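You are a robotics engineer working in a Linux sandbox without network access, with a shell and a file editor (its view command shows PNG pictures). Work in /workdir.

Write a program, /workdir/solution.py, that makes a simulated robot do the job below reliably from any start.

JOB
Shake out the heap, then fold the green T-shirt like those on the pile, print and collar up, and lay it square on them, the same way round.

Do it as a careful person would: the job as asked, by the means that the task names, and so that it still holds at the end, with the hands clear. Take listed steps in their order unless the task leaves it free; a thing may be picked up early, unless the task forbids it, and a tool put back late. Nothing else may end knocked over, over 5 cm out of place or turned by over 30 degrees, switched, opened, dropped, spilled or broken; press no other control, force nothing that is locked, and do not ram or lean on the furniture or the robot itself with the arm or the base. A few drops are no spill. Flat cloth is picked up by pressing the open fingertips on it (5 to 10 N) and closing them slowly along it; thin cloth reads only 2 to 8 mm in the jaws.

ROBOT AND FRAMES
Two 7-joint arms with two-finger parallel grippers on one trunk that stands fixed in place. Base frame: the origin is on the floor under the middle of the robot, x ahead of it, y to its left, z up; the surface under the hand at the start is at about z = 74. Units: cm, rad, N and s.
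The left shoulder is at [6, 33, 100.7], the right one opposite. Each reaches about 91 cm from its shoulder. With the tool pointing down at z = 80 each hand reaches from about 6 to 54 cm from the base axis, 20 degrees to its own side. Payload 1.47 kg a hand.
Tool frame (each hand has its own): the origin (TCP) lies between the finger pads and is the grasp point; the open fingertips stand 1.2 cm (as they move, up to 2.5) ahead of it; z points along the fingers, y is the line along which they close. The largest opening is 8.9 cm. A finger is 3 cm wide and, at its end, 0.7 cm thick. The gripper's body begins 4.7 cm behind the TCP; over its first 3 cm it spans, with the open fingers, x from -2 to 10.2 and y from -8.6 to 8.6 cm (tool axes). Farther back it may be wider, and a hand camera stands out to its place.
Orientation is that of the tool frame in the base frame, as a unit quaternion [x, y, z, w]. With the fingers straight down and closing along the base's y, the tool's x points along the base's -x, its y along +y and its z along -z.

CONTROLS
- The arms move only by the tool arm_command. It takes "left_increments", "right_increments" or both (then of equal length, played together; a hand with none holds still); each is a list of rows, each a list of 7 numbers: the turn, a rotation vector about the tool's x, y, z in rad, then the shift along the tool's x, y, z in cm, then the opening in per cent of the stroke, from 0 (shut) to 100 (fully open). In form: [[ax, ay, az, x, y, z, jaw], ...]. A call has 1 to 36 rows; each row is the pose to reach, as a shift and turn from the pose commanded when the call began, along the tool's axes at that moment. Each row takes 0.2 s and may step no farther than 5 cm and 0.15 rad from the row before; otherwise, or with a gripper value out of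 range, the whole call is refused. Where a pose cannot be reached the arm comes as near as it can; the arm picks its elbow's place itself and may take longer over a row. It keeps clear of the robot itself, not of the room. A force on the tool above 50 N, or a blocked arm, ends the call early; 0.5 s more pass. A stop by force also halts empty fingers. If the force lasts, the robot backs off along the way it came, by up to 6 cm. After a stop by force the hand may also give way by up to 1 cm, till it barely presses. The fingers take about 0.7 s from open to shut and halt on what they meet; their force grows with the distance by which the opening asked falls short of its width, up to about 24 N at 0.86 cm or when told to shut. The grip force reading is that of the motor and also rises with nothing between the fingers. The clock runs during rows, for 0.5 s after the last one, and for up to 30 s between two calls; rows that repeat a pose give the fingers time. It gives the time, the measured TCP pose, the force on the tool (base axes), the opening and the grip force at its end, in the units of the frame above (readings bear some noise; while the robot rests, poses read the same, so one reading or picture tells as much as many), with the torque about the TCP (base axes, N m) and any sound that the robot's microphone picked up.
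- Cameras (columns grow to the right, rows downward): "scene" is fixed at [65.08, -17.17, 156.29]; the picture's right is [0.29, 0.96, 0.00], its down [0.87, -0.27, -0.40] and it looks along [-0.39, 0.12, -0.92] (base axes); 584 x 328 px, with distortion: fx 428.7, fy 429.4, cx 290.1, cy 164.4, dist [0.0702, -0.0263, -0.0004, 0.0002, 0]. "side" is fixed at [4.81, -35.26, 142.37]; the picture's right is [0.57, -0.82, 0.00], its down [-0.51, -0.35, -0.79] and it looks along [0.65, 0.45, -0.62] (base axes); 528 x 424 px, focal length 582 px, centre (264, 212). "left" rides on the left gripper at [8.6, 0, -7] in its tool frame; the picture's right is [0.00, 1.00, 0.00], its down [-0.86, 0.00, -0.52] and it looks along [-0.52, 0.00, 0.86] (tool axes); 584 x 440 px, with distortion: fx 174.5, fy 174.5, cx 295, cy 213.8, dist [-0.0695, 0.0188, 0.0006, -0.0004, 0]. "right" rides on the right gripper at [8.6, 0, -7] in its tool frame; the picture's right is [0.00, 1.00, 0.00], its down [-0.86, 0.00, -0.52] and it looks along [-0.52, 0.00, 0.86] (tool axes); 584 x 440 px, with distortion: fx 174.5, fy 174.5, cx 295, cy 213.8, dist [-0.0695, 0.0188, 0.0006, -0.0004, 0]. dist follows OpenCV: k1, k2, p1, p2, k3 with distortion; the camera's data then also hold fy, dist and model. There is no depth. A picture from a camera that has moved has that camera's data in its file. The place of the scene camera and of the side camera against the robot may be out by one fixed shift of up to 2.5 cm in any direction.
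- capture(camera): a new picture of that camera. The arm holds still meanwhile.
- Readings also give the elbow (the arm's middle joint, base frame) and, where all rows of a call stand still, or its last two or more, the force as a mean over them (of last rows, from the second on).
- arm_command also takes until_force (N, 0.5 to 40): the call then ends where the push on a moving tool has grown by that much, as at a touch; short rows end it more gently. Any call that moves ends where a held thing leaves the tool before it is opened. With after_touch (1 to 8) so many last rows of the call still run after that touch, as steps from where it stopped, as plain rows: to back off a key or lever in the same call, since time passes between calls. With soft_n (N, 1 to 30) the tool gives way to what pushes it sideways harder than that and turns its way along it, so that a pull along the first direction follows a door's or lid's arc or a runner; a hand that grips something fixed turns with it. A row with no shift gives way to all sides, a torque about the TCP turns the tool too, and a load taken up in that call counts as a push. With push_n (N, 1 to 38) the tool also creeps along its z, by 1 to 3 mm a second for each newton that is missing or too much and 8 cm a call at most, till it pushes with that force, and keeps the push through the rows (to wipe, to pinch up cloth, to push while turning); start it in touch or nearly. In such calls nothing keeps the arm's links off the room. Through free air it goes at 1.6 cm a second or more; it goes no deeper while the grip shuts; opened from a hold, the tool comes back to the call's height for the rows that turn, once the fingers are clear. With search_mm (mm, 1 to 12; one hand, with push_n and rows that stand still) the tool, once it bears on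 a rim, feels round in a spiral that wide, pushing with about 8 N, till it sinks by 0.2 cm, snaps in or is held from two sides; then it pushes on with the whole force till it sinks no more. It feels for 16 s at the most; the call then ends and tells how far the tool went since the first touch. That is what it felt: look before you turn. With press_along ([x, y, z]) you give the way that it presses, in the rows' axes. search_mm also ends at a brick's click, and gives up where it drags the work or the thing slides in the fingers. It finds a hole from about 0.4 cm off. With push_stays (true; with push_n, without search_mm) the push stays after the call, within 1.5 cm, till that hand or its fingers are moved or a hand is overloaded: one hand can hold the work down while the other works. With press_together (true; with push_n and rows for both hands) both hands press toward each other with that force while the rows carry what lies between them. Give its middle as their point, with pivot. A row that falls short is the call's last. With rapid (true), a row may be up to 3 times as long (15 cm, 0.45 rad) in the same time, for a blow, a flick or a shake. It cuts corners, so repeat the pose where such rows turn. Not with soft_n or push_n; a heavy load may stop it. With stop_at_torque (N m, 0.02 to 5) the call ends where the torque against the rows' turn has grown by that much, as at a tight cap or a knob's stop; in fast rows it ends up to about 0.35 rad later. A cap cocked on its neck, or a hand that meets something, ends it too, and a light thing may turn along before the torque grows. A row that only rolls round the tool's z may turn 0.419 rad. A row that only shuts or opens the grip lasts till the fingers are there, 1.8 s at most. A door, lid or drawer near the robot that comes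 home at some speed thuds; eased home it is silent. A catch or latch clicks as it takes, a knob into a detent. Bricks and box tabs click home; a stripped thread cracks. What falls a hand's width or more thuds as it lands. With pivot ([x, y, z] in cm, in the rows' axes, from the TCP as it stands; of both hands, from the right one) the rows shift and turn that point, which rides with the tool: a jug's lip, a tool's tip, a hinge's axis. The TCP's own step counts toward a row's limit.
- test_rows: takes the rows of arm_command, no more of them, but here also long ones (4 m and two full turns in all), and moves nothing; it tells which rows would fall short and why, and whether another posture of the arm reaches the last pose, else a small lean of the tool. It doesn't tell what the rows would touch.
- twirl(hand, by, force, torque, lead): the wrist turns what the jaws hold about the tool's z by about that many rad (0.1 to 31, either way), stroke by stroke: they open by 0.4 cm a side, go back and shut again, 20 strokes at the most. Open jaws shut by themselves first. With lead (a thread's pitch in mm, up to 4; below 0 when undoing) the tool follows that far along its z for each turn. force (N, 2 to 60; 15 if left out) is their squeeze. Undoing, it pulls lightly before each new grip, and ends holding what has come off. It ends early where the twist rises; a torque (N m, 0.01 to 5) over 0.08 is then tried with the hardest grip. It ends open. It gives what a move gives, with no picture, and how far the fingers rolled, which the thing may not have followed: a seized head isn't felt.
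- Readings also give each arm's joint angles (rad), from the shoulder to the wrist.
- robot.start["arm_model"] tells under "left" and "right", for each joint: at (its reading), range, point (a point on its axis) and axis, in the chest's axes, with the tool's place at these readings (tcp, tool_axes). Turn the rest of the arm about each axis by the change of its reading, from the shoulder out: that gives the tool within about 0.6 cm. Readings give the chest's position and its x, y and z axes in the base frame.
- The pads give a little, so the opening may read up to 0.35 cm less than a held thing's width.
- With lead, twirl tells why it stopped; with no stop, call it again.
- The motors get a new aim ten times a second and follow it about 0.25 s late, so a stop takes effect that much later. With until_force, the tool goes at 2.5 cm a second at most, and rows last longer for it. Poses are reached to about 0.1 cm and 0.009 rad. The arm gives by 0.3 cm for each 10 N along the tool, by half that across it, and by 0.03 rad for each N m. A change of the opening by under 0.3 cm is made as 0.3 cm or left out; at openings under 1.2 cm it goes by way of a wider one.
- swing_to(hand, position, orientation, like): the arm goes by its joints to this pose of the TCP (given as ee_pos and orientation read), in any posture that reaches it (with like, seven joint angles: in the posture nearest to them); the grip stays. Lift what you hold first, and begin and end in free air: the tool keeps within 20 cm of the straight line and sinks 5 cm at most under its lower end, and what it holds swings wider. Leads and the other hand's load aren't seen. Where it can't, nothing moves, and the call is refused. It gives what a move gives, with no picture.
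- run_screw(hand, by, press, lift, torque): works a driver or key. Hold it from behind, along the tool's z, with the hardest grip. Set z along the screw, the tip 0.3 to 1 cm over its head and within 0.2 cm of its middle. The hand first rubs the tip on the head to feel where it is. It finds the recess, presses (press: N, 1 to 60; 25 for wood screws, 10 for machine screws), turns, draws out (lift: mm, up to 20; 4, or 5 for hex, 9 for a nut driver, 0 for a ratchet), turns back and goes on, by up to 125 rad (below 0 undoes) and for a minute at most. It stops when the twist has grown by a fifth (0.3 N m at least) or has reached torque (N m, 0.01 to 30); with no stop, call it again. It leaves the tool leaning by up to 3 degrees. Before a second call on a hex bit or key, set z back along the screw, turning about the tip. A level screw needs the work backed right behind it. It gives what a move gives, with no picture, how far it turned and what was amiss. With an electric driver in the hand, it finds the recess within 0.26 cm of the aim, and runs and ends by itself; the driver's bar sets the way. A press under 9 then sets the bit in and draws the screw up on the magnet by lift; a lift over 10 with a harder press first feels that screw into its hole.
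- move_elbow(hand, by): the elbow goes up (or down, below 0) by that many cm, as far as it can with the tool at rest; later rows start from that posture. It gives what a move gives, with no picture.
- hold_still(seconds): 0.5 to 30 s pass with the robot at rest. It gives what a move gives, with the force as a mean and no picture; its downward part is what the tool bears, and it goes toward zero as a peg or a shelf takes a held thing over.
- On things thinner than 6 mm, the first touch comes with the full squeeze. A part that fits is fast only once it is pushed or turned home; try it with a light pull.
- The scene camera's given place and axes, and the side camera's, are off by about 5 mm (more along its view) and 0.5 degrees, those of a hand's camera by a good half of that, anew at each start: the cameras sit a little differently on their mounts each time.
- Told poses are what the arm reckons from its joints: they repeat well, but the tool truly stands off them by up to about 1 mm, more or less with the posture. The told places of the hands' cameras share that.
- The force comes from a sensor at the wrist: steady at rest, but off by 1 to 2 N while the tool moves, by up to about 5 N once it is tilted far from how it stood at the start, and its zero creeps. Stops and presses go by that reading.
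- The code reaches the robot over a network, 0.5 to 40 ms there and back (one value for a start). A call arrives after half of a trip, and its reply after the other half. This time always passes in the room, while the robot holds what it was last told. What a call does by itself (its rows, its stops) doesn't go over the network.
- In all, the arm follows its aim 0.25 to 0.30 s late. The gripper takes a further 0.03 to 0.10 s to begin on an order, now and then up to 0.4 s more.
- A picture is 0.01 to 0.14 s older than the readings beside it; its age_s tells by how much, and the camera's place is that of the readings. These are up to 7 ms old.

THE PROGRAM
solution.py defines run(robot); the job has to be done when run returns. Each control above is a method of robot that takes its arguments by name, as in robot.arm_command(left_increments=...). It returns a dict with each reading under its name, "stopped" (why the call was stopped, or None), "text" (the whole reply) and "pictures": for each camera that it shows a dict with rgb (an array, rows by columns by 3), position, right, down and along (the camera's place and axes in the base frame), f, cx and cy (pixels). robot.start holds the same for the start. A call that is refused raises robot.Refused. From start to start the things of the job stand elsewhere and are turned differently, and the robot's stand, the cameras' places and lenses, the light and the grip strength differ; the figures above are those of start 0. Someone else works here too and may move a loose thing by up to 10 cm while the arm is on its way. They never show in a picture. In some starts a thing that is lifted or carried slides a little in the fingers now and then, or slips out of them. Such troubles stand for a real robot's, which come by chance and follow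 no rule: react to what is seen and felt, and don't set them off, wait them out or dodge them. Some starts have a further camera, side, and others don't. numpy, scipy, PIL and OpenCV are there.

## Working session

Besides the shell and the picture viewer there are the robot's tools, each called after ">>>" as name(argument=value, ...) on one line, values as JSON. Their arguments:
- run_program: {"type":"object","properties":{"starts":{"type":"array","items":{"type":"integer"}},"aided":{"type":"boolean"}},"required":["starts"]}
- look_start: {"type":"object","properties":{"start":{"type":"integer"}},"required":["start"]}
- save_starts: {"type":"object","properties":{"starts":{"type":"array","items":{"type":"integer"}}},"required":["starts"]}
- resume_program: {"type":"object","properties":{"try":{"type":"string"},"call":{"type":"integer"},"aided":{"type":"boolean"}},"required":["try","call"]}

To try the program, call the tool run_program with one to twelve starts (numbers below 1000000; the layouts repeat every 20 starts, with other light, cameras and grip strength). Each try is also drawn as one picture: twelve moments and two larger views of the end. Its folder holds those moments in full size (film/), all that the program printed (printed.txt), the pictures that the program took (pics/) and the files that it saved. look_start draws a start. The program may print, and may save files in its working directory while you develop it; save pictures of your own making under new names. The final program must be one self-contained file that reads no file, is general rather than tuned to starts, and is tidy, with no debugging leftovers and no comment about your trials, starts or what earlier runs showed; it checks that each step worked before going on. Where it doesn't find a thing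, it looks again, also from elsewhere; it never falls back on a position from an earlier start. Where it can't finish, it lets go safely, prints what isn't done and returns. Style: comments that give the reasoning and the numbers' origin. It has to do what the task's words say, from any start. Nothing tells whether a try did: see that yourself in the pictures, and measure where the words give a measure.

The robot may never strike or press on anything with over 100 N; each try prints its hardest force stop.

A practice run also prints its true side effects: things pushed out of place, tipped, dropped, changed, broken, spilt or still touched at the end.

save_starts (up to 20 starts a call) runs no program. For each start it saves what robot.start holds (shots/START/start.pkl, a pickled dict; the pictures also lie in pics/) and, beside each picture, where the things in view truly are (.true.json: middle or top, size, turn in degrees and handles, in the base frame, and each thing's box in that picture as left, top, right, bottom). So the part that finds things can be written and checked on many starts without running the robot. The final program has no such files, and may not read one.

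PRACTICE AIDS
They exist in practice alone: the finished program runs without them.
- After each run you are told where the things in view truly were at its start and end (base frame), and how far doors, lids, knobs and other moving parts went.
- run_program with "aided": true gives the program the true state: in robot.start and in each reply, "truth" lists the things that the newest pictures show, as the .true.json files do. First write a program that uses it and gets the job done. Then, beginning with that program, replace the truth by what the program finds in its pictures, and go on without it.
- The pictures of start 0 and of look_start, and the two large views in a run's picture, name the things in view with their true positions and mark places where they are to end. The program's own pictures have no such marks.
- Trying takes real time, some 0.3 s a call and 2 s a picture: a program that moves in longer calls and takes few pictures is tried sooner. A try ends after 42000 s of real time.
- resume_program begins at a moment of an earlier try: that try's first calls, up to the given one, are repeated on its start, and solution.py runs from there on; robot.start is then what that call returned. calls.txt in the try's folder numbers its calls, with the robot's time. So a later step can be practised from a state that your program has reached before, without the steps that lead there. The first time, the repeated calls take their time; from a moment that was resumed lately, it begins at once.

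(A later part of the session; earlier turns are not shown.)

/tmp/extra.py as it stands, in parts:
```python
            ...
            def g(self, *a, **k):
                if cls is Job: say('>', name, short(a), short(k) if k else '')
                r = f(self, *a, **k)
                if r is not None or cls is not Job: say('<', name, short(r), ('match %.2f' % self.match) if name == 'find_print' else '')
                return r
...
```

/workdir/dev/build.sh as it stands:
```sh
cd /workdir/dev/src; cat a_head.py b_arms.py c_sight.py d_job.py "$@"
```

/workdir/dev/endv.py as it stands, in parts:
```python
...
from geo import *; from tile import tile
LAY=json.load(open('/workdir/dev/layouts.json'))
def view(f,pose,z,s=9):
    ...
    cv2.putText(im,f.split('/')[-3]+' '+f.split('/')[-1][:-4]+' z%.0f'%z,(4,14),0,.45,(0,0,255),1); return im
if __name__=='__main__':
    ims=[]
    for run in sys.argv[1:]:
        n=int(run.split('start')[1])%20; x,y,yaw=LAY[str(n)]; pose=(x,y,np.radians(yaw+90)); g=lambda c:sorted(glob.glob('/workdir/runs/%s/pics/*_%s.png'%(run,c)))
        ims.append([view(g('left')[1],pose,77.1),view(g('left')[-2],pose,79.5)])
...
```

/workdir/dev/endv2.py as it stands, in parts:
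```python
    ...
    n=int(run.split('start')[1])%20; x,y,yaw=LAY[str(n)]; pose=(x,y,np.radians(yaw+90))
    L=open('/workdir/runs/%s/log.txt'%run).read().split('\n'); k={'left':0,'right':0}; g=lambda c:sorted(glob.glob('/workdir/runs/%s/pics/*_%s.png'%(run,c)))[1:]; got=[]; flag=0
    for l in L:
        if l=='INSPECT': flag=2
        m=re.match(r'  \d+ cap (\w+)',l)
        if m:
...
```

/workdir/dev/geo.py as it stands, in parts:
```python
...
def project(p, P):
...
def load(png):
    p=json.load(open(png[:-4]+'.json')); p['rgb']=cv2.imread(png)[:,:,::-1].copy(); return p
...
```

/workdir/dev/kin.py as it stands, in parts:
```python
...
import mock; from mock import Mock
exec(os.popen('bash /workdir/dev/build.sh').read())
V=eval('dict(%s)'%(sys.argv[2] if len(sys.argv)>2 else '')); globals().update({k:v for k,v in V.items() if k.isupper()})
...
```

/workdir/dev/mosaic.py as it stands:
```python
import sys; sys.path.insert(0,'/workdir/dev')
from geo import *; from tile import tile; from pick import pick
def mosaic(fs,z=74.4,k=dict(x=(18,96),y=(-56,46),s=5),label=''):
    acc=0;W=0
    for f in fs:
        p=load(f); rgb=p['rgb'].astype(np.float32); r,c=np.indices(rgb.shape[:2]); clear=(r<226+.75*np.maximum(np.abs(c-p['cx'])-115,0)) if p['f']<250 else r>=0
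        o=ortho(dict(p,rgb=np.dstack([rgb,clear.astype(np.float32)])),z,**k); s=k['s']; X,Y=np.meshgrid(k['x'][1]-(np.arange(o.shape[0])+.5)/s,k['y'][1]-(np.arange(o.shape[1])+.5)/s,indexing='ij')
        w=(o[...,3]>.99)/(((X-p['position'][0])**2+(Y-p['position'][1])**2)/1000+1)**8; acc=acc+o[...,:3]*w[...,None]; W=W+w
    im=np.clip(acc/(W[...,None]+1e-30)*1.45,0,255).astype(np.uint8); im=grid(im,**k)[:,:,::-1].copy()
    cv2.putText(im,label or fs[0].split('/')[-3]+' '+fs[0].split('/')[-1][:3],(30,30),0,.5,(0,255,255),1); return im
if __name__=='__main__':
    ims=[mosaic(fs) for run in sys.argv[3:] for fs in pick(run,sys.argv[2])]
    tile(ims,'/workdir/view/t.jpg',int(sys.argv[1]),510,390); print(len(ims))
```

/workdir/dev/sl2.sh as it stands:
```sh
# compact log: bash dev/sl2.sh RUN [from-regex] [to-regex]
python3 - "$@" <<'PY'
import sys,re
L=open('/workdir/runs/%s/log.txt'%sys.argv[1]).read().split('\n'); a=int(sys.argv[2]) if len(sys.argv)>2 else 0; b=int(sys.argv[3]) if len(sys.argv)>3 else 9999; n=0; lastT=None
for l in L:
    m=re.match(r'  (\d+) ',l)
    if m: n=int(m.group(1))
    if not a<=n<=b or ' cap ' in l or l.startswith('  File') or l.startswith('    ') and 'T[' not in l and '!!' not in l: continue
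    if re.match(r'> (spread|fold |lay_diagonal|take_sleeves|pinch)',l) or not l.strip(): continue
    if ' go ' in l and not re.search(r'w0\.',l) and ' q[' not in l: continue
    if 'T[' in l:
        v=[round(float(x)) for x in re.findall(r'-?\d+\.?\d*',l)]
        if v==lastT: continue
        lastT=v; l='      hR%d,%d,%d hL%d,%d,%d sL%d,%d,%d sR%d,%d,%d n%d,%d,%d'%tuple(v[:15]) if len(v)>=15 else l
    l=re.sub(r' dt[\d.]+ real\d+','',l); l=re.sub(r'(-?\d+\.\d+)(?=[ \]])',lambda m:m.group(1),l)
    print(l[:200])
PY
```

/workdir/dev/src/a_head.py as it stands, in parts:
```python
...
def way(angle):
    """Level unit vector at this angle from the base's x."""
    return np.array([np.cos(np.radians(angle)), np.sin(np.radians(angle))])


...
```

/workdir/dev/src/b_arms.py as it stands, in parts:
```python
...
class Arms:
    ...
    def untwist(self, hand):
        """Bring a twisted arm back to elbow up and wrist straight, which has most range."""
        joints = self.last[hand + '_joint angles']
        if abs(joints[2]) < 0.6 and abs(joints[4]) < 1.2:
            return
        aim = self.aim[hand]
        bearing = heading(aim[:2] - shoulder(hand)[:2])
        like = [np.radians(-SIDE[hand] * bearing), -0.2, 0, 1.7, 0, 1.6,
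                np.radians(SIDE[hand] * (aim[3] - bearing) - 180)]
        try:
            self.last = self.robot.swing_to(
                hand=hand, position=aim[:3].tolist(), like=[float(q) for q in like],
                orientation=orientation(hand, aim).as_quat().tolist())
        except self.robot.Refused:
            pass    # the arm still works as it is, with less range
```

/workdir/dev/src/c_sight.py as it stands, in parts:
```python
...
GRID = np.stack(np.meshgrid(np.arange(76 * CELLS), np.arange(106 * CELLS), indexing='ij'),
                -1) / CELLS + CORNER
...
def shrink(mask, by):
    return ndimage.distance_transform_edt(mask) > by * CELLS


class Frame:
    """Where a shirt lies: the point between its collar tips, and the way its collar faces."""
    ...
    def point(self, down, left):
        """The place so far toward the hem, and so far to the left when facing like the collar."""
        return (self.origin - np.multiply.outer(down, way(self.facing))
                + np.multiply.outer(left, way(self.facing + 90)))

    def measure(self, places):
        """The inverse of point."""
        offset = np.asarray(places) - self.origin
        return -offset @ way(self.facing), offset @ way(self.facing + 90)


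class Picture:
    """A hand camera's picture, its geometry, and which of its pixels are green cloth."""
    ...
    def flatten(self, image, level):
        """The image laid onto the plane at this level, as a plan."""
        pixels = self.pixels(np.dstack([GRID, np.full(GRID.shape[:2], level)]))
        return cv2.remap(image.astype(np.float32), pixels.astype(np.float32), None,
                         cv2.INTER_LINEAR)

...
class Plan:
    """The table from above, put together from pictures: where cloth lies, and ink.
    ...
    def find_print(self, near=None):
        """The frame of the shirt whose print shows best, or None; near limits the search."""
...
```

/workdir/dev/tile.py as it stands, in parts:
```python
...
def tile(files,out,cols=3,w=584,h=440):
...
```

View /workdir/view/t.jpg

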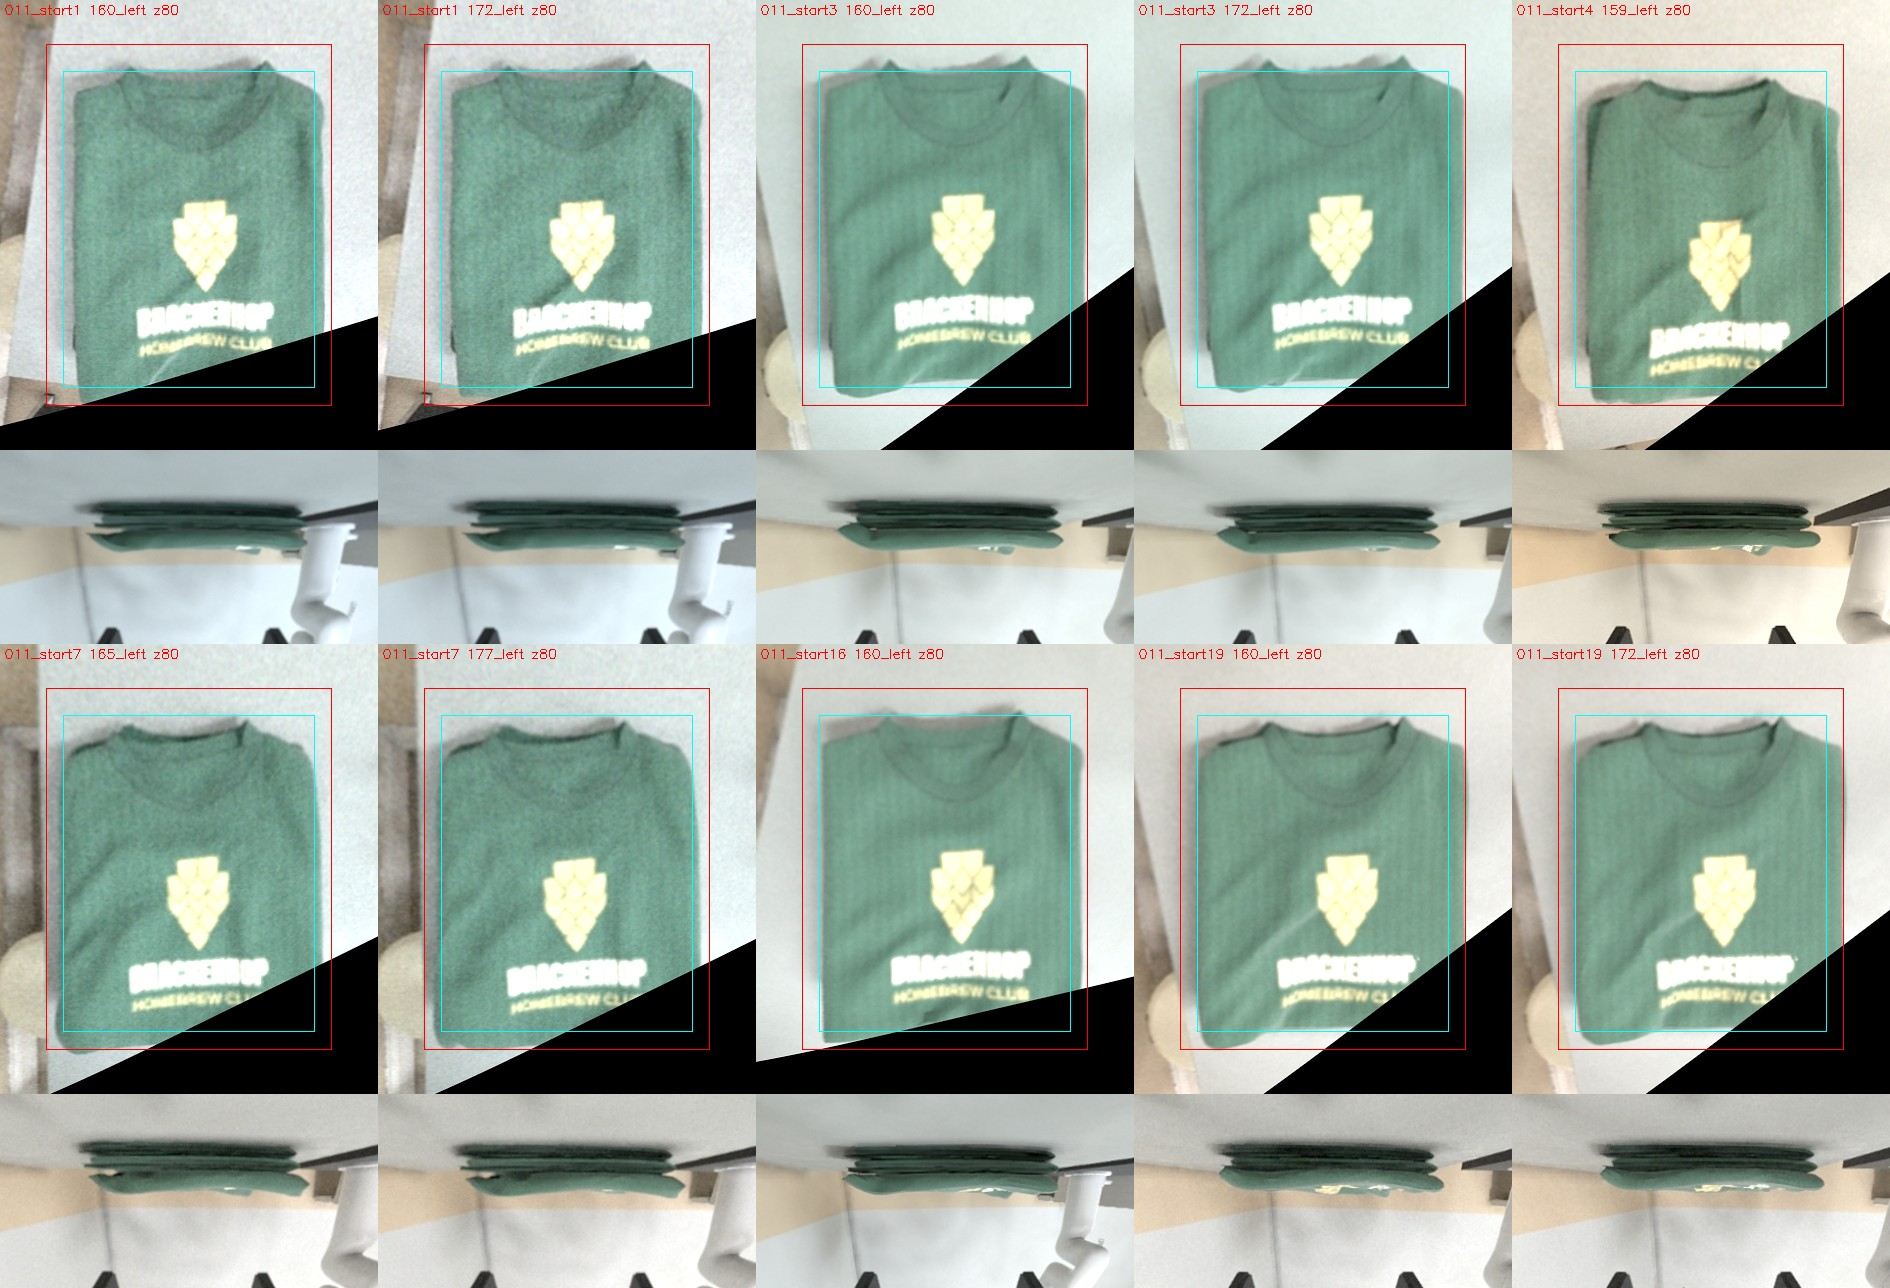

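```bash
cd /workdir/dev; for r in 4 16 1; do echo == $r; bash sl2.sh 011_start$r 120 | cut -c1-170; done
```

```text
== 4
< find_print F(63.8 23.2 -10.4) match 0.93
< find_print F(33.9 -18.4 -178.3) match 0.95
< edge 15.2 
< edge 15.0 
< edge 14.6 
< shift_in [-0.25 0.25] 
< shift_in [0.50 0.50] 
  126 go 7 push t105.9 l[42.9 -4.5 76.9] F[0 -1 9] w0.68 r[66.8 -3.4 77.0] F[-1 0 10] w0.72
      hR39,-40,74 hL40,2,74 sL49,8,74 sR48,-39,77 n36,-17,74
< pinch {left:[42.7 -4.3] right:[66.7 -3.5]} 
< take_side [34.9 {left:9.2 right:33.2} F(33.9 -18.4 -178.3)] 
> lay_on_pile [34.9 {left:9.2 right:33.2} F(33.9 -18.4 -178.3)] 
  129 go 6 t108.1 l[43.2 -8.4 125.2] F[2 0 -2] w0.68 r[66.5 -7.3 125.4] F[-2 -1 0] w0.68 q[-0.16 0.47 0.95 0.96 -0.51 1.33 -2.4]
      hR40,-9,86 hL42,-7,114 sL50,-6,105 sR53,-17,78 n37,-11,110
  132 go 15 t111.7 l[52.3 12.6 131.7] F[0 1 -1] w0.65 r[29.1 15.4 130.9] F[1 0 0] w0.65 q[-0.12 -0.17 1.01 1.37 0.41 1.31 1.25]
      hR59,8,94 hL56,11,120 sL48,11,110 sR48,16,83 n60,11,118
  135 go 9 t115.0 l[57.7 40.7 105.8] F[-1 0 -1] w0.65 r[34.1 42.8 104.3] F[1 -1 0] w0.65
      hR60,28,78 hL60,39,94 sL52,37,85 sR46,22,79 n65,43,91
  138 go 11 t117.8 l[52.4 12.6 81.7] F[0 1 3] w0.65 r[29.2 17.1 81.8] F[0 1 3] w0.65
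      hR60,27,78 hL56,18,79 sL52,29,80 sR46,21,78 n62,23,78
      hR60,27,78 hL56,18,79 sL52,30,80 sR46,21,78 n62,23,78
INSPECT
< find_print None match 0.64
     !! stopped in row 1 (left hand): the held thing left the tool; the commanded pose is now the measured one
Traceback (most recent call last):
<run_path>.Trouble: stopped in row 1 (left hand): the held thing left the tool; the commanded pose is now the measured one
      hR60,27,78 hL56,18,79 sL52,30,80 sR46,21,78 n62,23,78
== 16
< find_print F(72.1 28.1 11.8) match 0.93
< find_print F(33.2 -18.2 -179.8) match 0.95
< edge 16.0 
< edge 15.7 
< edge 15.5 
< shift_in [0.25 0.50] 
< shift_in [0.50 0.25] 
  126 go 7 push t106.6 l[43.4 -4.5 76.9] F[1 0 9] w0.81 r[67.3 -4.1 76.9] F[0 -1 8] w0.75
      hR39,-40,74 hL40,1,74 sL46,6,78 sR47,-39,76 n35,-16,74
< pinch {left:[43.1 -4.3] right:[67.1 -4.2]} 
< take_side [35.7 {left:10.0 right:34.0} F(33.2 -18.2 -179.8)] 
> lay_on_pile [35.7 {left:10.0 right:34.0} F(33.2 -18.2 -179.8)] 
  129 go 6 t108.3 l[43.4 -8.3 125.1] F[5 1 -2] w0.64 r[67.2 -8.4 125.4] F[-2 0 -1] w0.67 q[-0.17 0.46 0.92 0.97 -0.49 1.30 -2.4]
      hR40,-6,86 hL42,-9,115 sL49,-6,104 sR52,-9,77 n36,-11,111
  132 go 15 t111.9 l[65.4 12.2 131.9] F[-4 0 -1] w0.64 r[42.6 6.3 131.1] F[4 1 0] w0.64
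      hR74,11,95 hL70,12,123 sL64,10,111 sR63,14,84 n75,16,120
  135 go 9 t114.4 l[58.7 46.0 106.6] F[-3 0 -1] w0.64 r[35.4 38.8 105.4] F[2 0 1] w0.64
      hR66,31,78 hL62,46,96 sL56,41,86 sR58,21,78 n66,48,92
  138 go 11 t117.2 l[65.7 13.4 81.7] F[0 0 2] w0.64 r[42.3 8.6 81.7] F[0 2 4] w0.64
      hR66,30,78 hL68,20,79 sL59,30,79 sR58,21,78 n71,27,78
      hR66,30,78 hL68,20,79 sL59,30,79 sR58,21,78 n71,28,78
INSPECT
< find_print None match 0.65
     !! stopped in row 1 (left hand): the held thing left the tool; the commanded pose is now the measured one
Traceback (most recent call last):
<run_path>.Trouble: stopped in row 1 (left hand): the held thing left the tool; the commanded pose is now the measured one
      hR66,30,78 hL68,20,79 sL59,30,79 sR58,21,78 n71,28,78
== 1
< find_print F(62.0 30.7 8.0) match 0.92
< find_print F(32.8 -17.5 -180.4) match 0.96
< edge 16.2 
< edge 16.3 
< edge 16.4 
< shift_in [-0.25 0.25] 
< shift_in [-0.25 0.00] 
  126 go 7 push t108.2 l[43.4 -3.8 77.0] F[0 0 7] w0.72 r[67.4 -3.8 76.9] F[-1 -1 8] w0.75
      hR39,-38,74 hL43,0,74 sL50,12,75 sR51,-42,75 n34,-15,74
< pinch {left:[43.1 -3.7] right:[67.1 -3.8]} 
< take_side [36.3 {left:10.2 right:34.2} F(32.8 -17.5 -180.4)] 
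> lay_on_pile [36.3 {left:10.2 right:34.2} F(32.8 -17.5 -180.4)] 
  129 go 6 t110.1 l[43.5 -7.7 125.0] F[5 0 -3] w0.72 r[67.1 -7.9 125.2] F[-3 0 -1] w0.72 q[-0.17 0.46 0.92 0.97 -0.48 1.30 -2.4]
      hR43,-6,86 hL44,-8,114 sL49,-2,105 sR52,-7,77 n36,-12,111
  132 go 15 t113.7 l[54.2 17.0 131.8] F[-2 -1 0] w0.68 r[30.9 12.5 131.0] F[0 0 0] w0.68
      hR59,14,93 hL57,18,121 sL52,14,110 sR50,16,84 n64,18,119
  135 go 9 t116.9 l[50.7 45.3 105.6] F[-2 0 0] w0.68 r[27.1 40.1 104.4] F[-1 -1 1] w0.65
      hR54,31,79 hL51,47,94 sL48,40,84 sR46,23,79 n58,50,91
  138 go 11 t119.7 l[54.7 16.6 81.6] F[-2 0 2] w0.68 r[30.7 13.4 81.6] F[0 1 4] w0.68
      hR55,31,78 hL55,25,79 sL49,34,79 sR46,23,78 n61,30,78
INSPECT
< find_print None match 0.65
      hR55,31,78 hL55,25,79 sL49,34,79 sR46,23,78 n61,30,78
INSPECT
< find_print None match 0.65
```

```bash
cd /workdir/runs; ls 011_start1 011_start1/film; for r in 1 3 4 7 16 19; do tail -2 011_start$r/log.txt | head -1 | sed -E 's/.* ([0-9.]+ [0-9.]+)\]$/\1/'; done
```

```text
011_start1:
calls.txt
film
film.png
log.txt
pics
printed.txt
solution.py

011_start1/film:
00_0s.png
01_18s.png
02_25s.png
03_39s.png
04_49s.png
05_63s.png
06_75s.png
07_90s.png
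08_108s.png
09_121s.png
10_137s.png
11_146s.png
0.29 81.3
0.30 81.3
0.28 81.4
0.29 81.5
0.29 81.1
0.30 81.1
```

View /workdir/runs/011_start3/film.png

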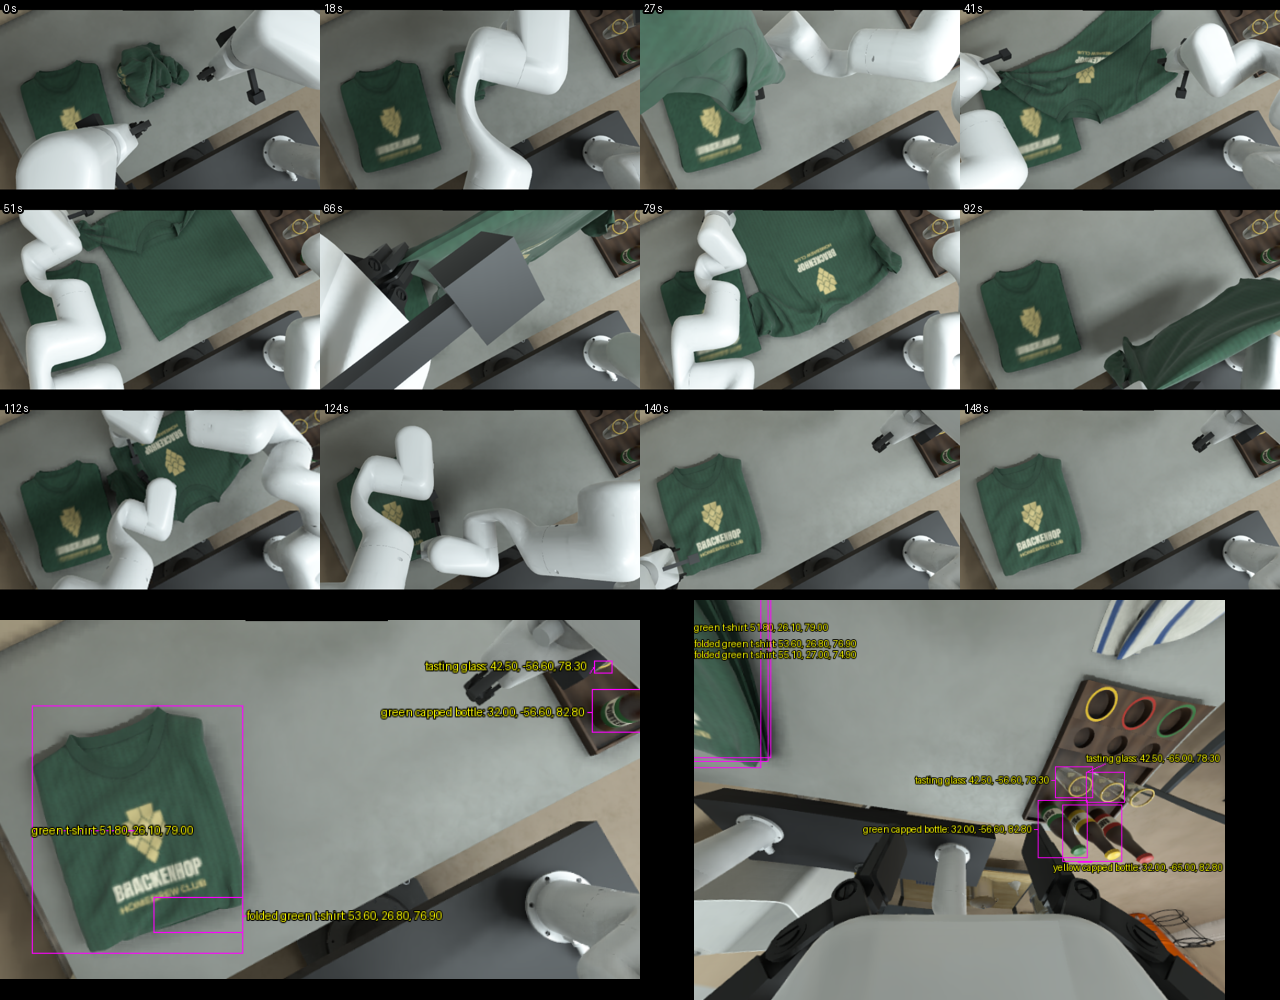

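```bash
cd /workdir/runs; for r in 1 3 4 7 16 19; do echo "== $r"; sed -n '/> lay_on_pile/,$p' 011_start$r/log.txt | grep -E "T\[|INSPECT" | sed -E 's/.* ([0-9.]+ [0-9.]+)\]$/\1/' | tr '\n' '|'; echo;  grep -E "^> |T\[" 011_start$r/log.txt | sed -E 's/.* ([0-9.]+) [0-9.]+\]$/\1/' | cut -c1-14 | uniq | tr '\n' '|'; echo; done; tail -22 011_start3/log.txt | cut -c1-160;  tail -32 011_start4/log.txt | cut -c1-160 | head -14
```

```text
== 1
0.08 125.1|0.07 132.1|0.19 105.2|0.28 82.5|0.29 82.4|0.29 82.4|INSPECT|0.29 82.4|0.29 81.2|0.29 81.3|INSPECT|0.29 81.3|0.29 81.3|0.29 81.3|
> find_pile []|> take_lobe []|> pinch [Plan |0.12|> spread [left|> take_sleeves|> lay_diagonal|> take_lowest |0.11|0.06|0.13|0.54|0.55|> pinch [Plan |0.55|0.54|> lay_by_sleev|0.14|0.70|0.69|> take_hem [] |> pinch [Plan |0.65|> shake_and_sp|0.11|0.09|0.48|0.84|0.88|> fold [] |> take_middle |> pinch [Plan |0.84|> fold_hem_und|0.12|0.51|> take_side []|> pinch [Plan |0.49|> lay_on_pile |0.08|0.07|0.19|0.28|0.29|
== 3
0.08 125.7|0.07 132.8|0.20 104.1|0.29 82.6|0.30 82.5|0.30 82.5|INSPECT|0.30 82.5|0.30 81.3|0.30 81.3|INSPECT|0.30 81.3|0.30 81.3|0.30 81.3|
> find_pile []|> take_lobe []|> pinch [Plan |0.12|> spread [left|> take_sleeves|> lay_diagonal|> take_lowest |0.10|0.07|0.06|0.07|0.19|0.51|0.53|> pinch [Plan |0.53|> lay_by_sleev|0.18|0.71|0.72|> take_hem [] |> pinch [Plan |0.70|> shake_and_sp|0.09|0.08|0.10|0.48|0.79|0.81|> fold [] |> take_middle |> pinch [Plan |0.78|> fold_hem_und|0.14|0.52|0.53|> take_side []|> pinch [Plan |0.50|> lay_on_pile |0.08|0.07|0.20|0.29|0.30|
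== 4
0.11 125.8|0.07 131.8|0.18 105.3|0.27 83.1|0.28 83.0|0.28 83.0|INSPECT|0.28 83.0|0.28 81.4|0.28 81.4|0.28 81.4|
> find_pile []|> take_lobe []|> pinch [Plan |0.12|> spread [left|> take_sleeves|> lay_diagonal|> take_lowest |0.11|0.06|0.12|0.54|0.56|> pinch [Plan |0.56|0.55|> lay_by_sleev|0.13|0.70|0.72|> take_hem [] |> pinch [Plan |0.69|> shake_and_sp|0.14|0.09|0.10|0.48|0.79|0.82|> fold [] |> take_middle |> pinch [Plan |0.78|> fold_hem_und|0.13|0.48|0.49|> take_side []|> pinch [Plan |0.46|> lay_on_pile |0.11|0.07|0.18|0.27|0.28|
== 7
0.06 125.6|0.07 132.4|0.18 105.5|0.28 82.5|0.29 82.5|0.29 82.5|INSPECT|0.29 82.5|0.29 81.5|0.29 81.5|INSPECT|0.29 81.5|0.29 81.5|0.29 81.5|
> find_pile []|> take_lobe []|> pinch [Plan |0.12|> spread [left|> take_sleeves|> lay_diagonal|> take_lowest |0.11|0.07|0.06|0.16|0.45|0.46|> pinch [Plan |0.46|> lay_by_sleev|0.17|0.65|0.67|> take_hem [] |> pinch [Plan |0.66|> shake_and_sp|0.09|0.10|0.47|0.85|0.87|> fold [] |> take_middle |> pinch [Plan |0.84|> fold_hem_und|0.13|0.50|> take_side []|> pinch [Plan |0.46|> lay_on_pile |0.06|0.07|0.18|0.28|0.29|
== 16
0.07 125.5|0.07 133.6|0.20 106.3|0.28 82.7|0.29 82.6|0.29 82.6|INSPECT|0.29 82.6|0.29 81.1|0.29 81.1|0.29 81.1|
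> find_pile []|> take_lobe []|> pinch [Plan |0.12|> spread [left|> take_sleeves|> lay_diagonal|> take_lowest |0.11|0.07|0.14|0.55|0.57|> pinch [Plan |0.57|> lay_by_sleev|0.14|0.70|0.71|> take_hem [] |> pinch [Plan |0.69|> shake_and_sp|0.09|0.10|0.46|0.75|0.77|> fold [] |> take_middle |> pinch [Plan |0.73|> fold_hem_und|0.13|0.48|0.49|> take_side []|> pinch [Plan |0.46|> lay_on_pile |0.07|0.20|0.28|0.29|
== 19
0.07 125.4|0.07 132.9|0.16 107.1|0.29 82.3|0.30 82.2|0.30 82.2|INSPECT|0.30 82.2|0.30 81.2|0.30 81.1|INSPECT|0.30 81.1|0.30 81.1|0.30 81.1|
> find_pile []|> take_lobe []|> pinch [Plan |0.12|> spread [left|> take_sleeves|> lay_diagonal|> take_lowest |0.10|0.07|0.06|0.17|0.40|0.41|> pinch [Plan |0.41|> lay_by_sleev|0.13|0.63|0.64|> take_hem [] |> pinch [Plan |0.60|> shake_and_sp|0.09|0.08|0.09|0.48|0.82|0.86|> fold [] |> take_middle |> pinch [Plan |0.81|> fold_hem_und|0.13|0.49|0.50|> take_side []|> pinch [Plan |0.47|> lay_on_pile |0.07|0.16|0.29|0.30|
INSPECT
  152 cap right
  153 cap left
< find_print None match 0.65
 T[[[64.9 26.8 78.1] [58.6 13.3 79.1] [59.3 28.4 79.5] [55.4 21.3 78.0]] [70.4 22.4 78.1] 0.30 82.5]
  155 go 7 t136.1 dt2.1 real3 r[45.0 -30.1 104.9] F[0 0 0] w8.87
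  156 go 9 t138.5 dt2.4 real38 l[42.9 38.5 80.8] F[-2 0 8] w7.09
  157 go 1 t140.0 dt1.5 real48 l[42.8 38.7 88.1] F[0 0 0] w6.99
 T[[[64.9 26.8 78.1] [58.6 13.3 79.1] [59.2 28.5 79.5] [55.4 21.3 78.0]] [70.4 22.4 78.1] 0.30 81.3]
  159 go 6 t141.8 dt1.8 real91 l[50.8 37.3 80.8] F[0 0 5] w7.05
  160 go 1 t142.7 dt0.9 real52 l[50.5 37.3 88.3] F[0 0 0] w6.99
 T[[[64.9 26.8 78.1] [58.6 13.3 79.1] [59.3 28.5 79.5] [55.4 21.3 78.0]] [70.3 22.4 78.1] 0.30 81.3]
  162 go 3 t143.9 dt1.2 real5 l[61.6 29.6 112.0] F[0 0 0] w6.99 r[45.0 -29.9 105.0] F[0 0 0] w8.87
  163 go 7 t146.0 dt2.1 real5 r[47.8 -5.1 86.9] F[-2 -3 2] w8.87
INSPECT
  164 cap right
  165 cap left
< find_print None match 0.65
 T[[[64.9 26.8 78.1] [58.6 13.3 79.1] [59.3 28.5 79.5] [55.4 21.3 78.0]] [70.3 22.4 78.1] 0.30 81.3]
  167 go 7 t148.1 dt2.1 real5 r[45.0 -30.1 104.8] F[0 0 0] w8.87
 T[[[64.9 26.8 78.1] [58.6 13.3 79.1] [59.3 28.5 79.5] [55.4 21.3 78.0]] [70.3 22.4 78.1] 0.30 81.3]
 T[[[64.9 26.8 78.1] [58.6 13.3 79.1] [59.3 28.5 79.5] [55.4 21.3 78.0]] [70.3 22.4 78.1] 0.30 81.3]
  150 go 7 t126.7 dt2.0 real4 l[54.7 29.3 112.0] F[0 0 1] w8.89 r[45.0 -30.0 105.0] F[0 0 0] w8.86
  151 go 7 t128.7 dt2.0 real5 r[41.0 -5.3 87.0] F[0 -1 1] w8.86
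INSPECT
  152 cap right
  153 cap left
< find_print None match 0.64
 T[[[59.7 27.2 78.1] [56.3 18.2 79.1] [51.6 29.5 80.2] [46.5 21.0 78.0]] [61.9 23.4 78.1] 0.28 83.0]
  155 go 7 t130.8 dt2.1 real5 r[45.0 -30.0 105.0] F[0 0 0] w8.86
  156 go 9 t133.7 dt2.9 real69 l[36.2 38.4 80.5] F[-3 0 19] w7.31
  157 go 1 t134.5 dt0.8 real37 l[35.9 38.3 87.0] F[0 0 0] w6.88
     !! stopped in row 1 (left hand): the held thing left the tool; the commanded pose is now the measured one
Traceback (most recent call last):
  File "solution.py", line 973, in guarded
    body(job); print('end ok')
```

```bash
cd /workdir/dev; cat > sidev.py <<'E'
import sys; sys.path.insert(0,'/workdir/dev')
from endv import *
def inspects(run):
    L=open('/workdir/runs/%s/log.txt'%run).read().split('\n'); k={'left':0,'right':0}; g=lambda c:sorted(glob.glob('/workdir/runs/%s/pics/*_%s.png'%(run,c)))[1:]; got=[]; flag=0
    for l in L:
        if l=='INSPECT': flag=2
        m=re.match(r'  \d+ cap (\w+)',l)
        if m:
            c=m.group(1)
            if flag: got.append(g(c)[k[c]]); flag-=1
            k[c]+=1
    return list(zip(got[::2],got[1::2]))
def elevation(f,pose,v=0,s=16):
    p=load(f); x,y,a=pose; e=np.array([np.cos(a),np.sin(a)]); n=np.array([-e[1],e[0]])
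    Z,U=np.meshgrid(86-np.arange(15*s)/s,24-np.arange(48*s)/s,indexing='ij'); P=np.dstack([[x,y]+U[...,None]*e+v*n,Z])
    uv=project(p,P).astype(np.float32); im=cv2.remap(p['rgb'],uv[...,0],uv[...,1],cv2.INTER_CUBIC).astype(float); im=(255*np.clip(im/np.percentile(im,90)*.9,0,1)**.6).astype(np.uint8)[:,:,::-1].copy()
    for z in (74,77.9,81): cv2.line(im,(0,int((86-z)*s)),(40,int((86-z)*s)),(0,0,255),1)
    for u in (18.6,-18.6): cv2.line(im,(int((24-u)*s),0),(int((24-u)*s),15*s),(0,0,255),1)
    cv2.putText(im,f.split('/')[-3]+' '+f.split('/')[-1][:-4]+' eye z%.1f'%p['position'][2],(4,14),0,.45,(0,0,255),1); return im
if __name__=='__main__':
    ims=[]
    for run in sys.argv[1:]:
        x,y,yaw=LAY[str(int(run.split('start')[1])%20)]; pose=(x,y,np.radians(yaw+90))
        ims+=[elevation(r,pose,-14) for r,l in inspects(run)]
    tile(ims,'/workdir/view/t.jpg',2,768,240)
E
python3 sidev.py 011_start{1,3,7,19,4,16}
```

```text
(no output)
```

View /workdir/view/t.jpg

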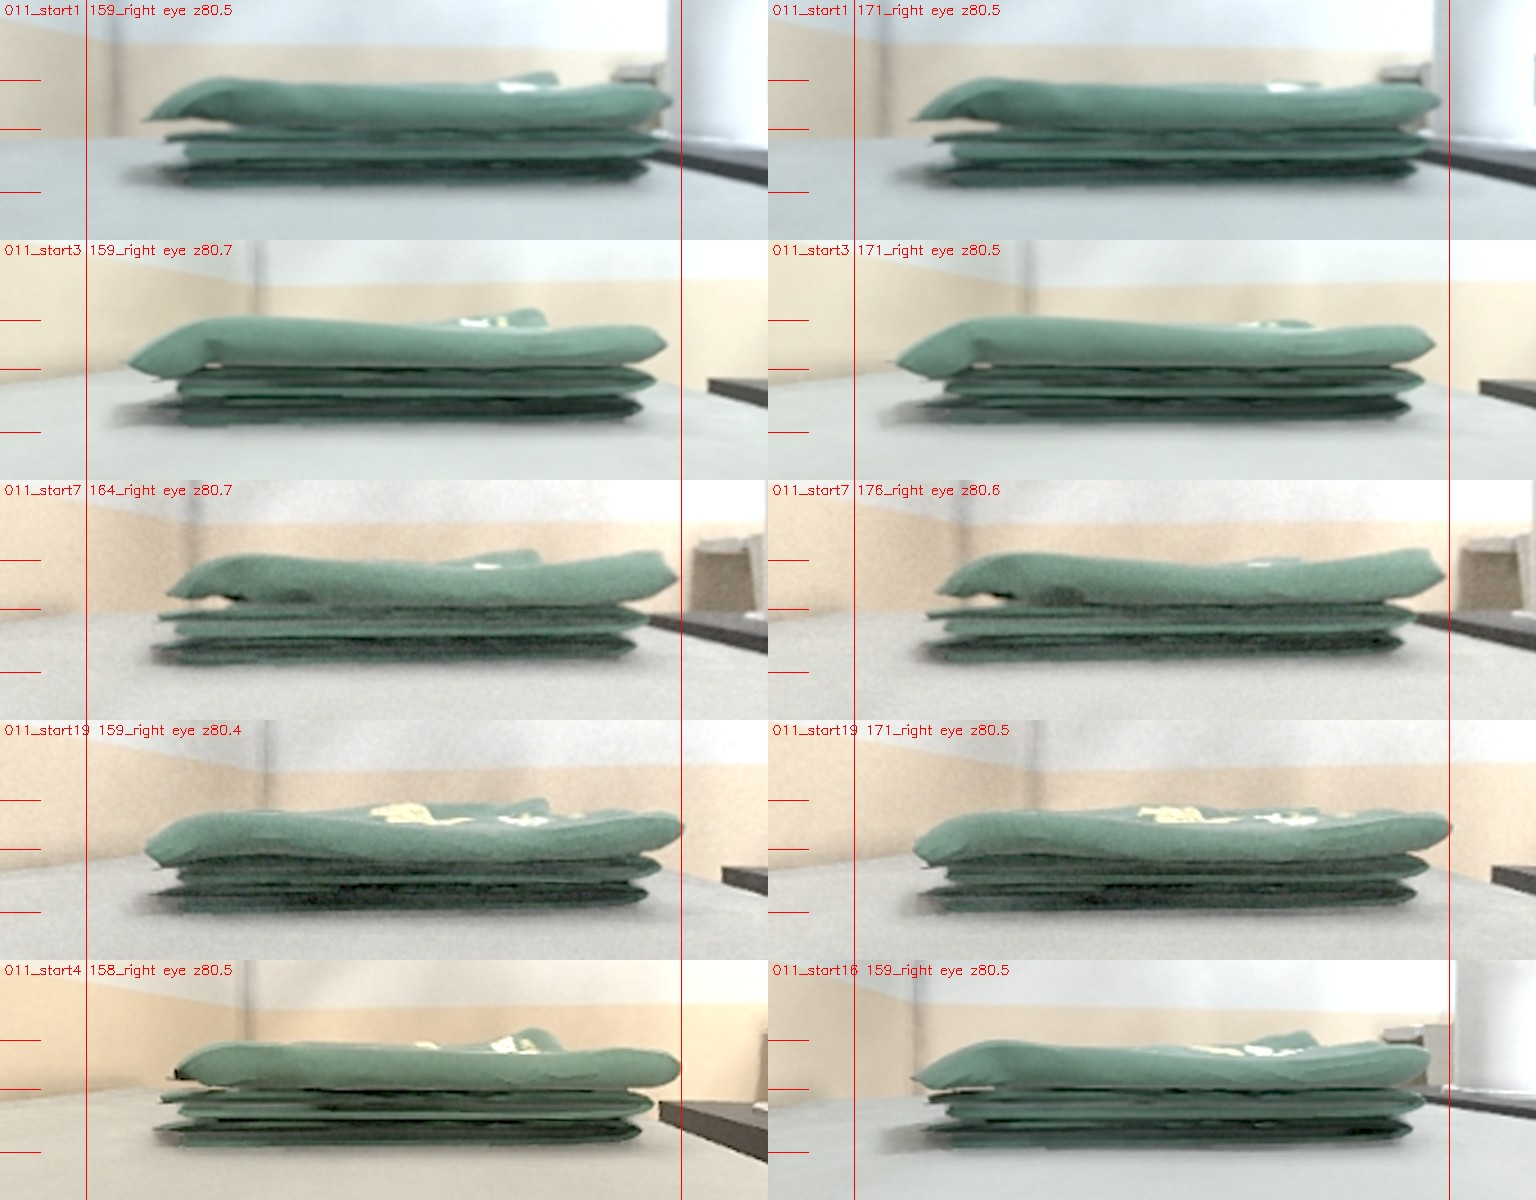

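```bash
cd /workdir/dev; cat > /tmp/t2.py <<'E'
import sys,os,re,glob; sys.path.insert(0,'/workdir/dev')
from geo import *; from pick import pick; from tile import tile
exec(os.popen('bash /workdir/dev/build.sh').read())
LAY=json.load(open('/workdir/dev/layouts.json')); ims=[]
for run in ['011_start%d'%n for n in (1,3,4,7,16,19)]+['010_start%d'%n for n in (0,2,17,15)]:
    n=int(run.split('start')[1]); x,y,yaw=LAY[str(n)]; a=yaw+90; pile=Frame(*([x,y]+way(a)*17.1),a)
    g=lambda c:sorted(glob.glob('/workdir/runs/%s/pics/*_%s.png'%(run,c)))
    cast=Picture(load(g('left')[1])).cast
    if run<'011': f=g('left')[-2]
    else:
        L=open('/workdir/runs/%s/log.txt'%run).read(); k=L[:L.index('INSPECT')].count('cap left'); f=g('left')[k]
    p=Picture(load(f),cast); out=[]
    for z in (79.5,80,80.5,81):
        P=Plan([p],z); P.find_print(pile); out.append('%.2f'%P.match)
    P=Plan([p],80.3); fr=P.find_print(pile)
    P=Plan([p],79.3); d,l=pile.measure(GRID[P.shirt])
    print(run,f[-12:],p.eye.round(0),out,fr and (np.round(pile.measure(fr.point(24.5,0)),1),round(fr.facing-a,1)),'down %.1f %.1f left %.1f %.1f'%(d.min(),d.max(),l.min(),l.max()))
    im=p.flatten(load(f)['rgb'],79.3).astype(np.uint8); im[P.shirt&~shrink(P.shirt,.3)]=(255,0,0); ims.append(im[20:260,200:][::-1,::-1,::-1].copy())
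tile(ims,'/workdir/view/t.jpg',5,336,360)
E
python3 /tmp/t2.py
```

```text
011_start1 154_left.png [ 29.   7. 126.] ['0.92', '0.92', '0.91', '0.90'] (array([23.1, -2. ]), np.float64(2.3)) down 0.1 36.2 left -15.2 13.1
011_start3 154_left.png [ 29.   6. 126.] ['0.93', '0.92', '0.92', '0.91'] (array([22.7, -2.3]), np.float64(0.9)) down -0.2 35.2 left -15.9 13.3
011_start4 154_left.png [ 29.   6. 126.] ['0.92', '0.91', '0.90', '0.89'] (array([25.3, -1.9]), np.float64(1.0)) down 2.2 36.5 left -15.6 12.8
011_start7 159_left.png [ 29.   6. 126.] ['0.94', '0.94', '0.93', '0.92'] (array([25., -1.]), np.float64(1.3)) down 2.0 37.0 left -14.9 15.2
011_start16 154_left.png [ 29.   6. 126.] ['0.90', '0.90', '0.89', '0.88'] (array([24.2, -2. ]), np.float64(1.5)) down 3.8 36.0 left -15.3 13.7
011_start19 154_left.png [ 29.   7. 126.] ['0.95', '0.94', '0.93', '0.92'] (array([24.4, -3. ]), np.float64(1.9)) down 1.5 36.1 left -16.4 14.2
010_start0 158_left.png [ 37.  22. 119.] ['0.90', '0.90', '0.88', '0.87'] (array([23.5, -0.6]), np.float64(3.2)) down 1.1 36.0 left -14.3 12.8
010_start2 246_left.png [ 38.  26. 119.] ['0.89', '0.88', '0.87', '0.86'] (array([23.9, -0.3]), np.float64(3.1)) down 0.6 35.9 left -14.3 12.7
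010_start17 304_left.png [ 33.  26. 119.] ['0.93', '0.92', '0.91', '0.90'] (array([23.5,  0.5]), np.float64(0.1)) down -0.1 35.2 left -13.6 13.4
010_start15 157_left.png [ 33.  24. 119.] ['0.85', '0.84', '0.83', '0.81'] (array([23.1, -0.7]), np.float64(-3.9)) down 0.2 41.1 left -13.7 12.7
```

View /workdir/view/t.jpg

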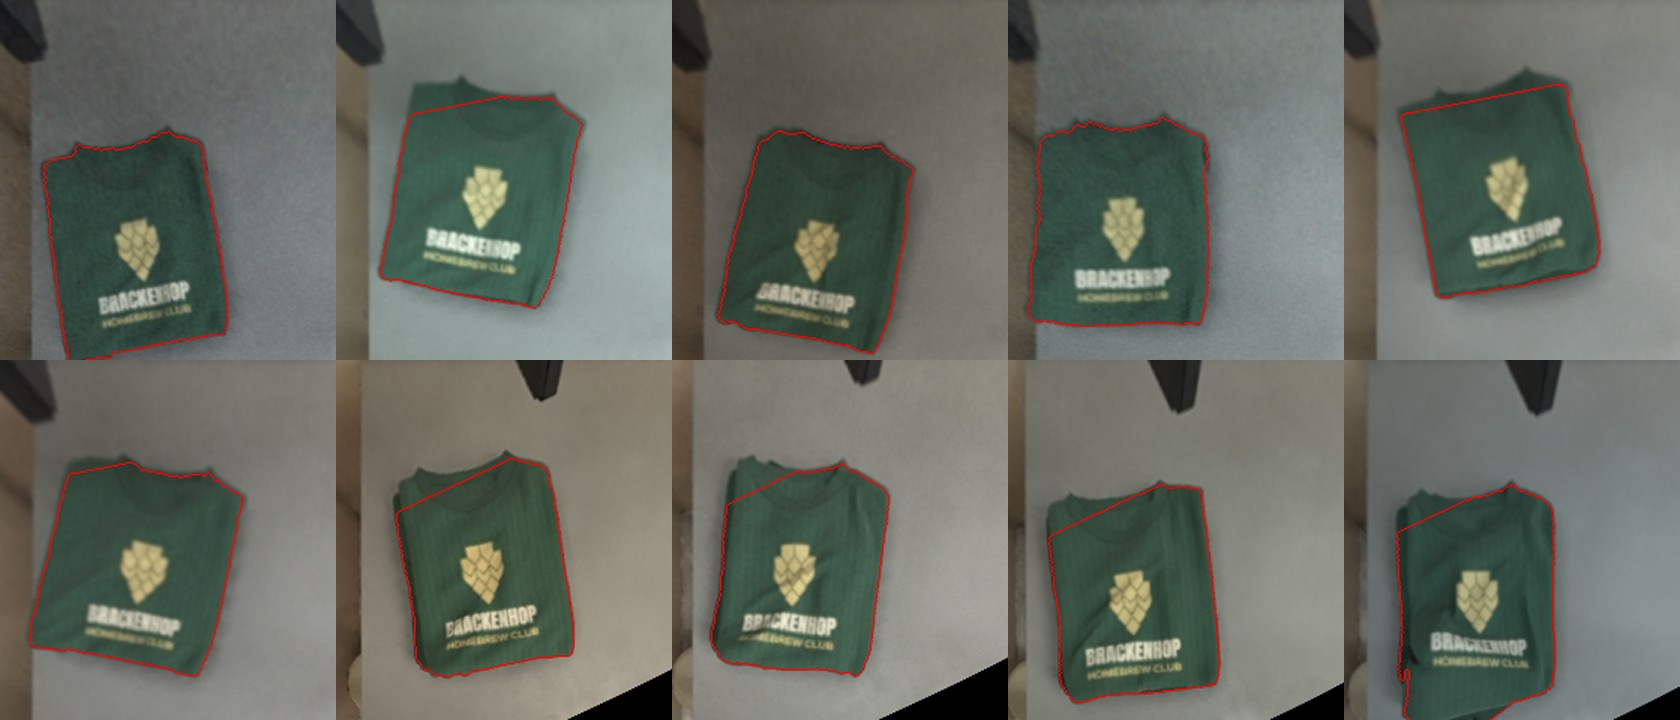

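```bash
cd /workdir/dev; cat > /tmp/t3.py <<'E'
import sys; sys.path.insert(0,'/workdir/dev')
from mosaic import *
import re
def first_after(run,pat):
    L=open('/workdir/runs/%s/log.txt'%run).read().split('\n'); k={'left':0,'right':0}; import glob
    g=lambda c:sorted(glob.glob('/workdir/runs/%s/pics/*_%s.png'%(run,c)))[1:]; out=[]; flag=0
    for l in L:
        if re.search(pat,l): flag=2; out.append([])
        m=re.match(r'  \d+ cap (\w+)',l)
        if m:
            c=m.group(1)
            if flag: out[-1].append(g(c)[k[c]]); flag-=1
            k[c]+=1
    return out
pats=sys.argv[1].split(','); ims=[mosaic(fs) for run in sys.argv[2:] for p in pats for fs in first_after(run,p)]
tile(ims,'/workdir/view/t.jpg',max(3,len(pats)),510,390)
E
cp /tmp/t3.py stages.py; python3 stages.py '> take_hem,> take_middle,> take_side' 011_start{1,4,7,16,19}
```

```text
(no output)
```

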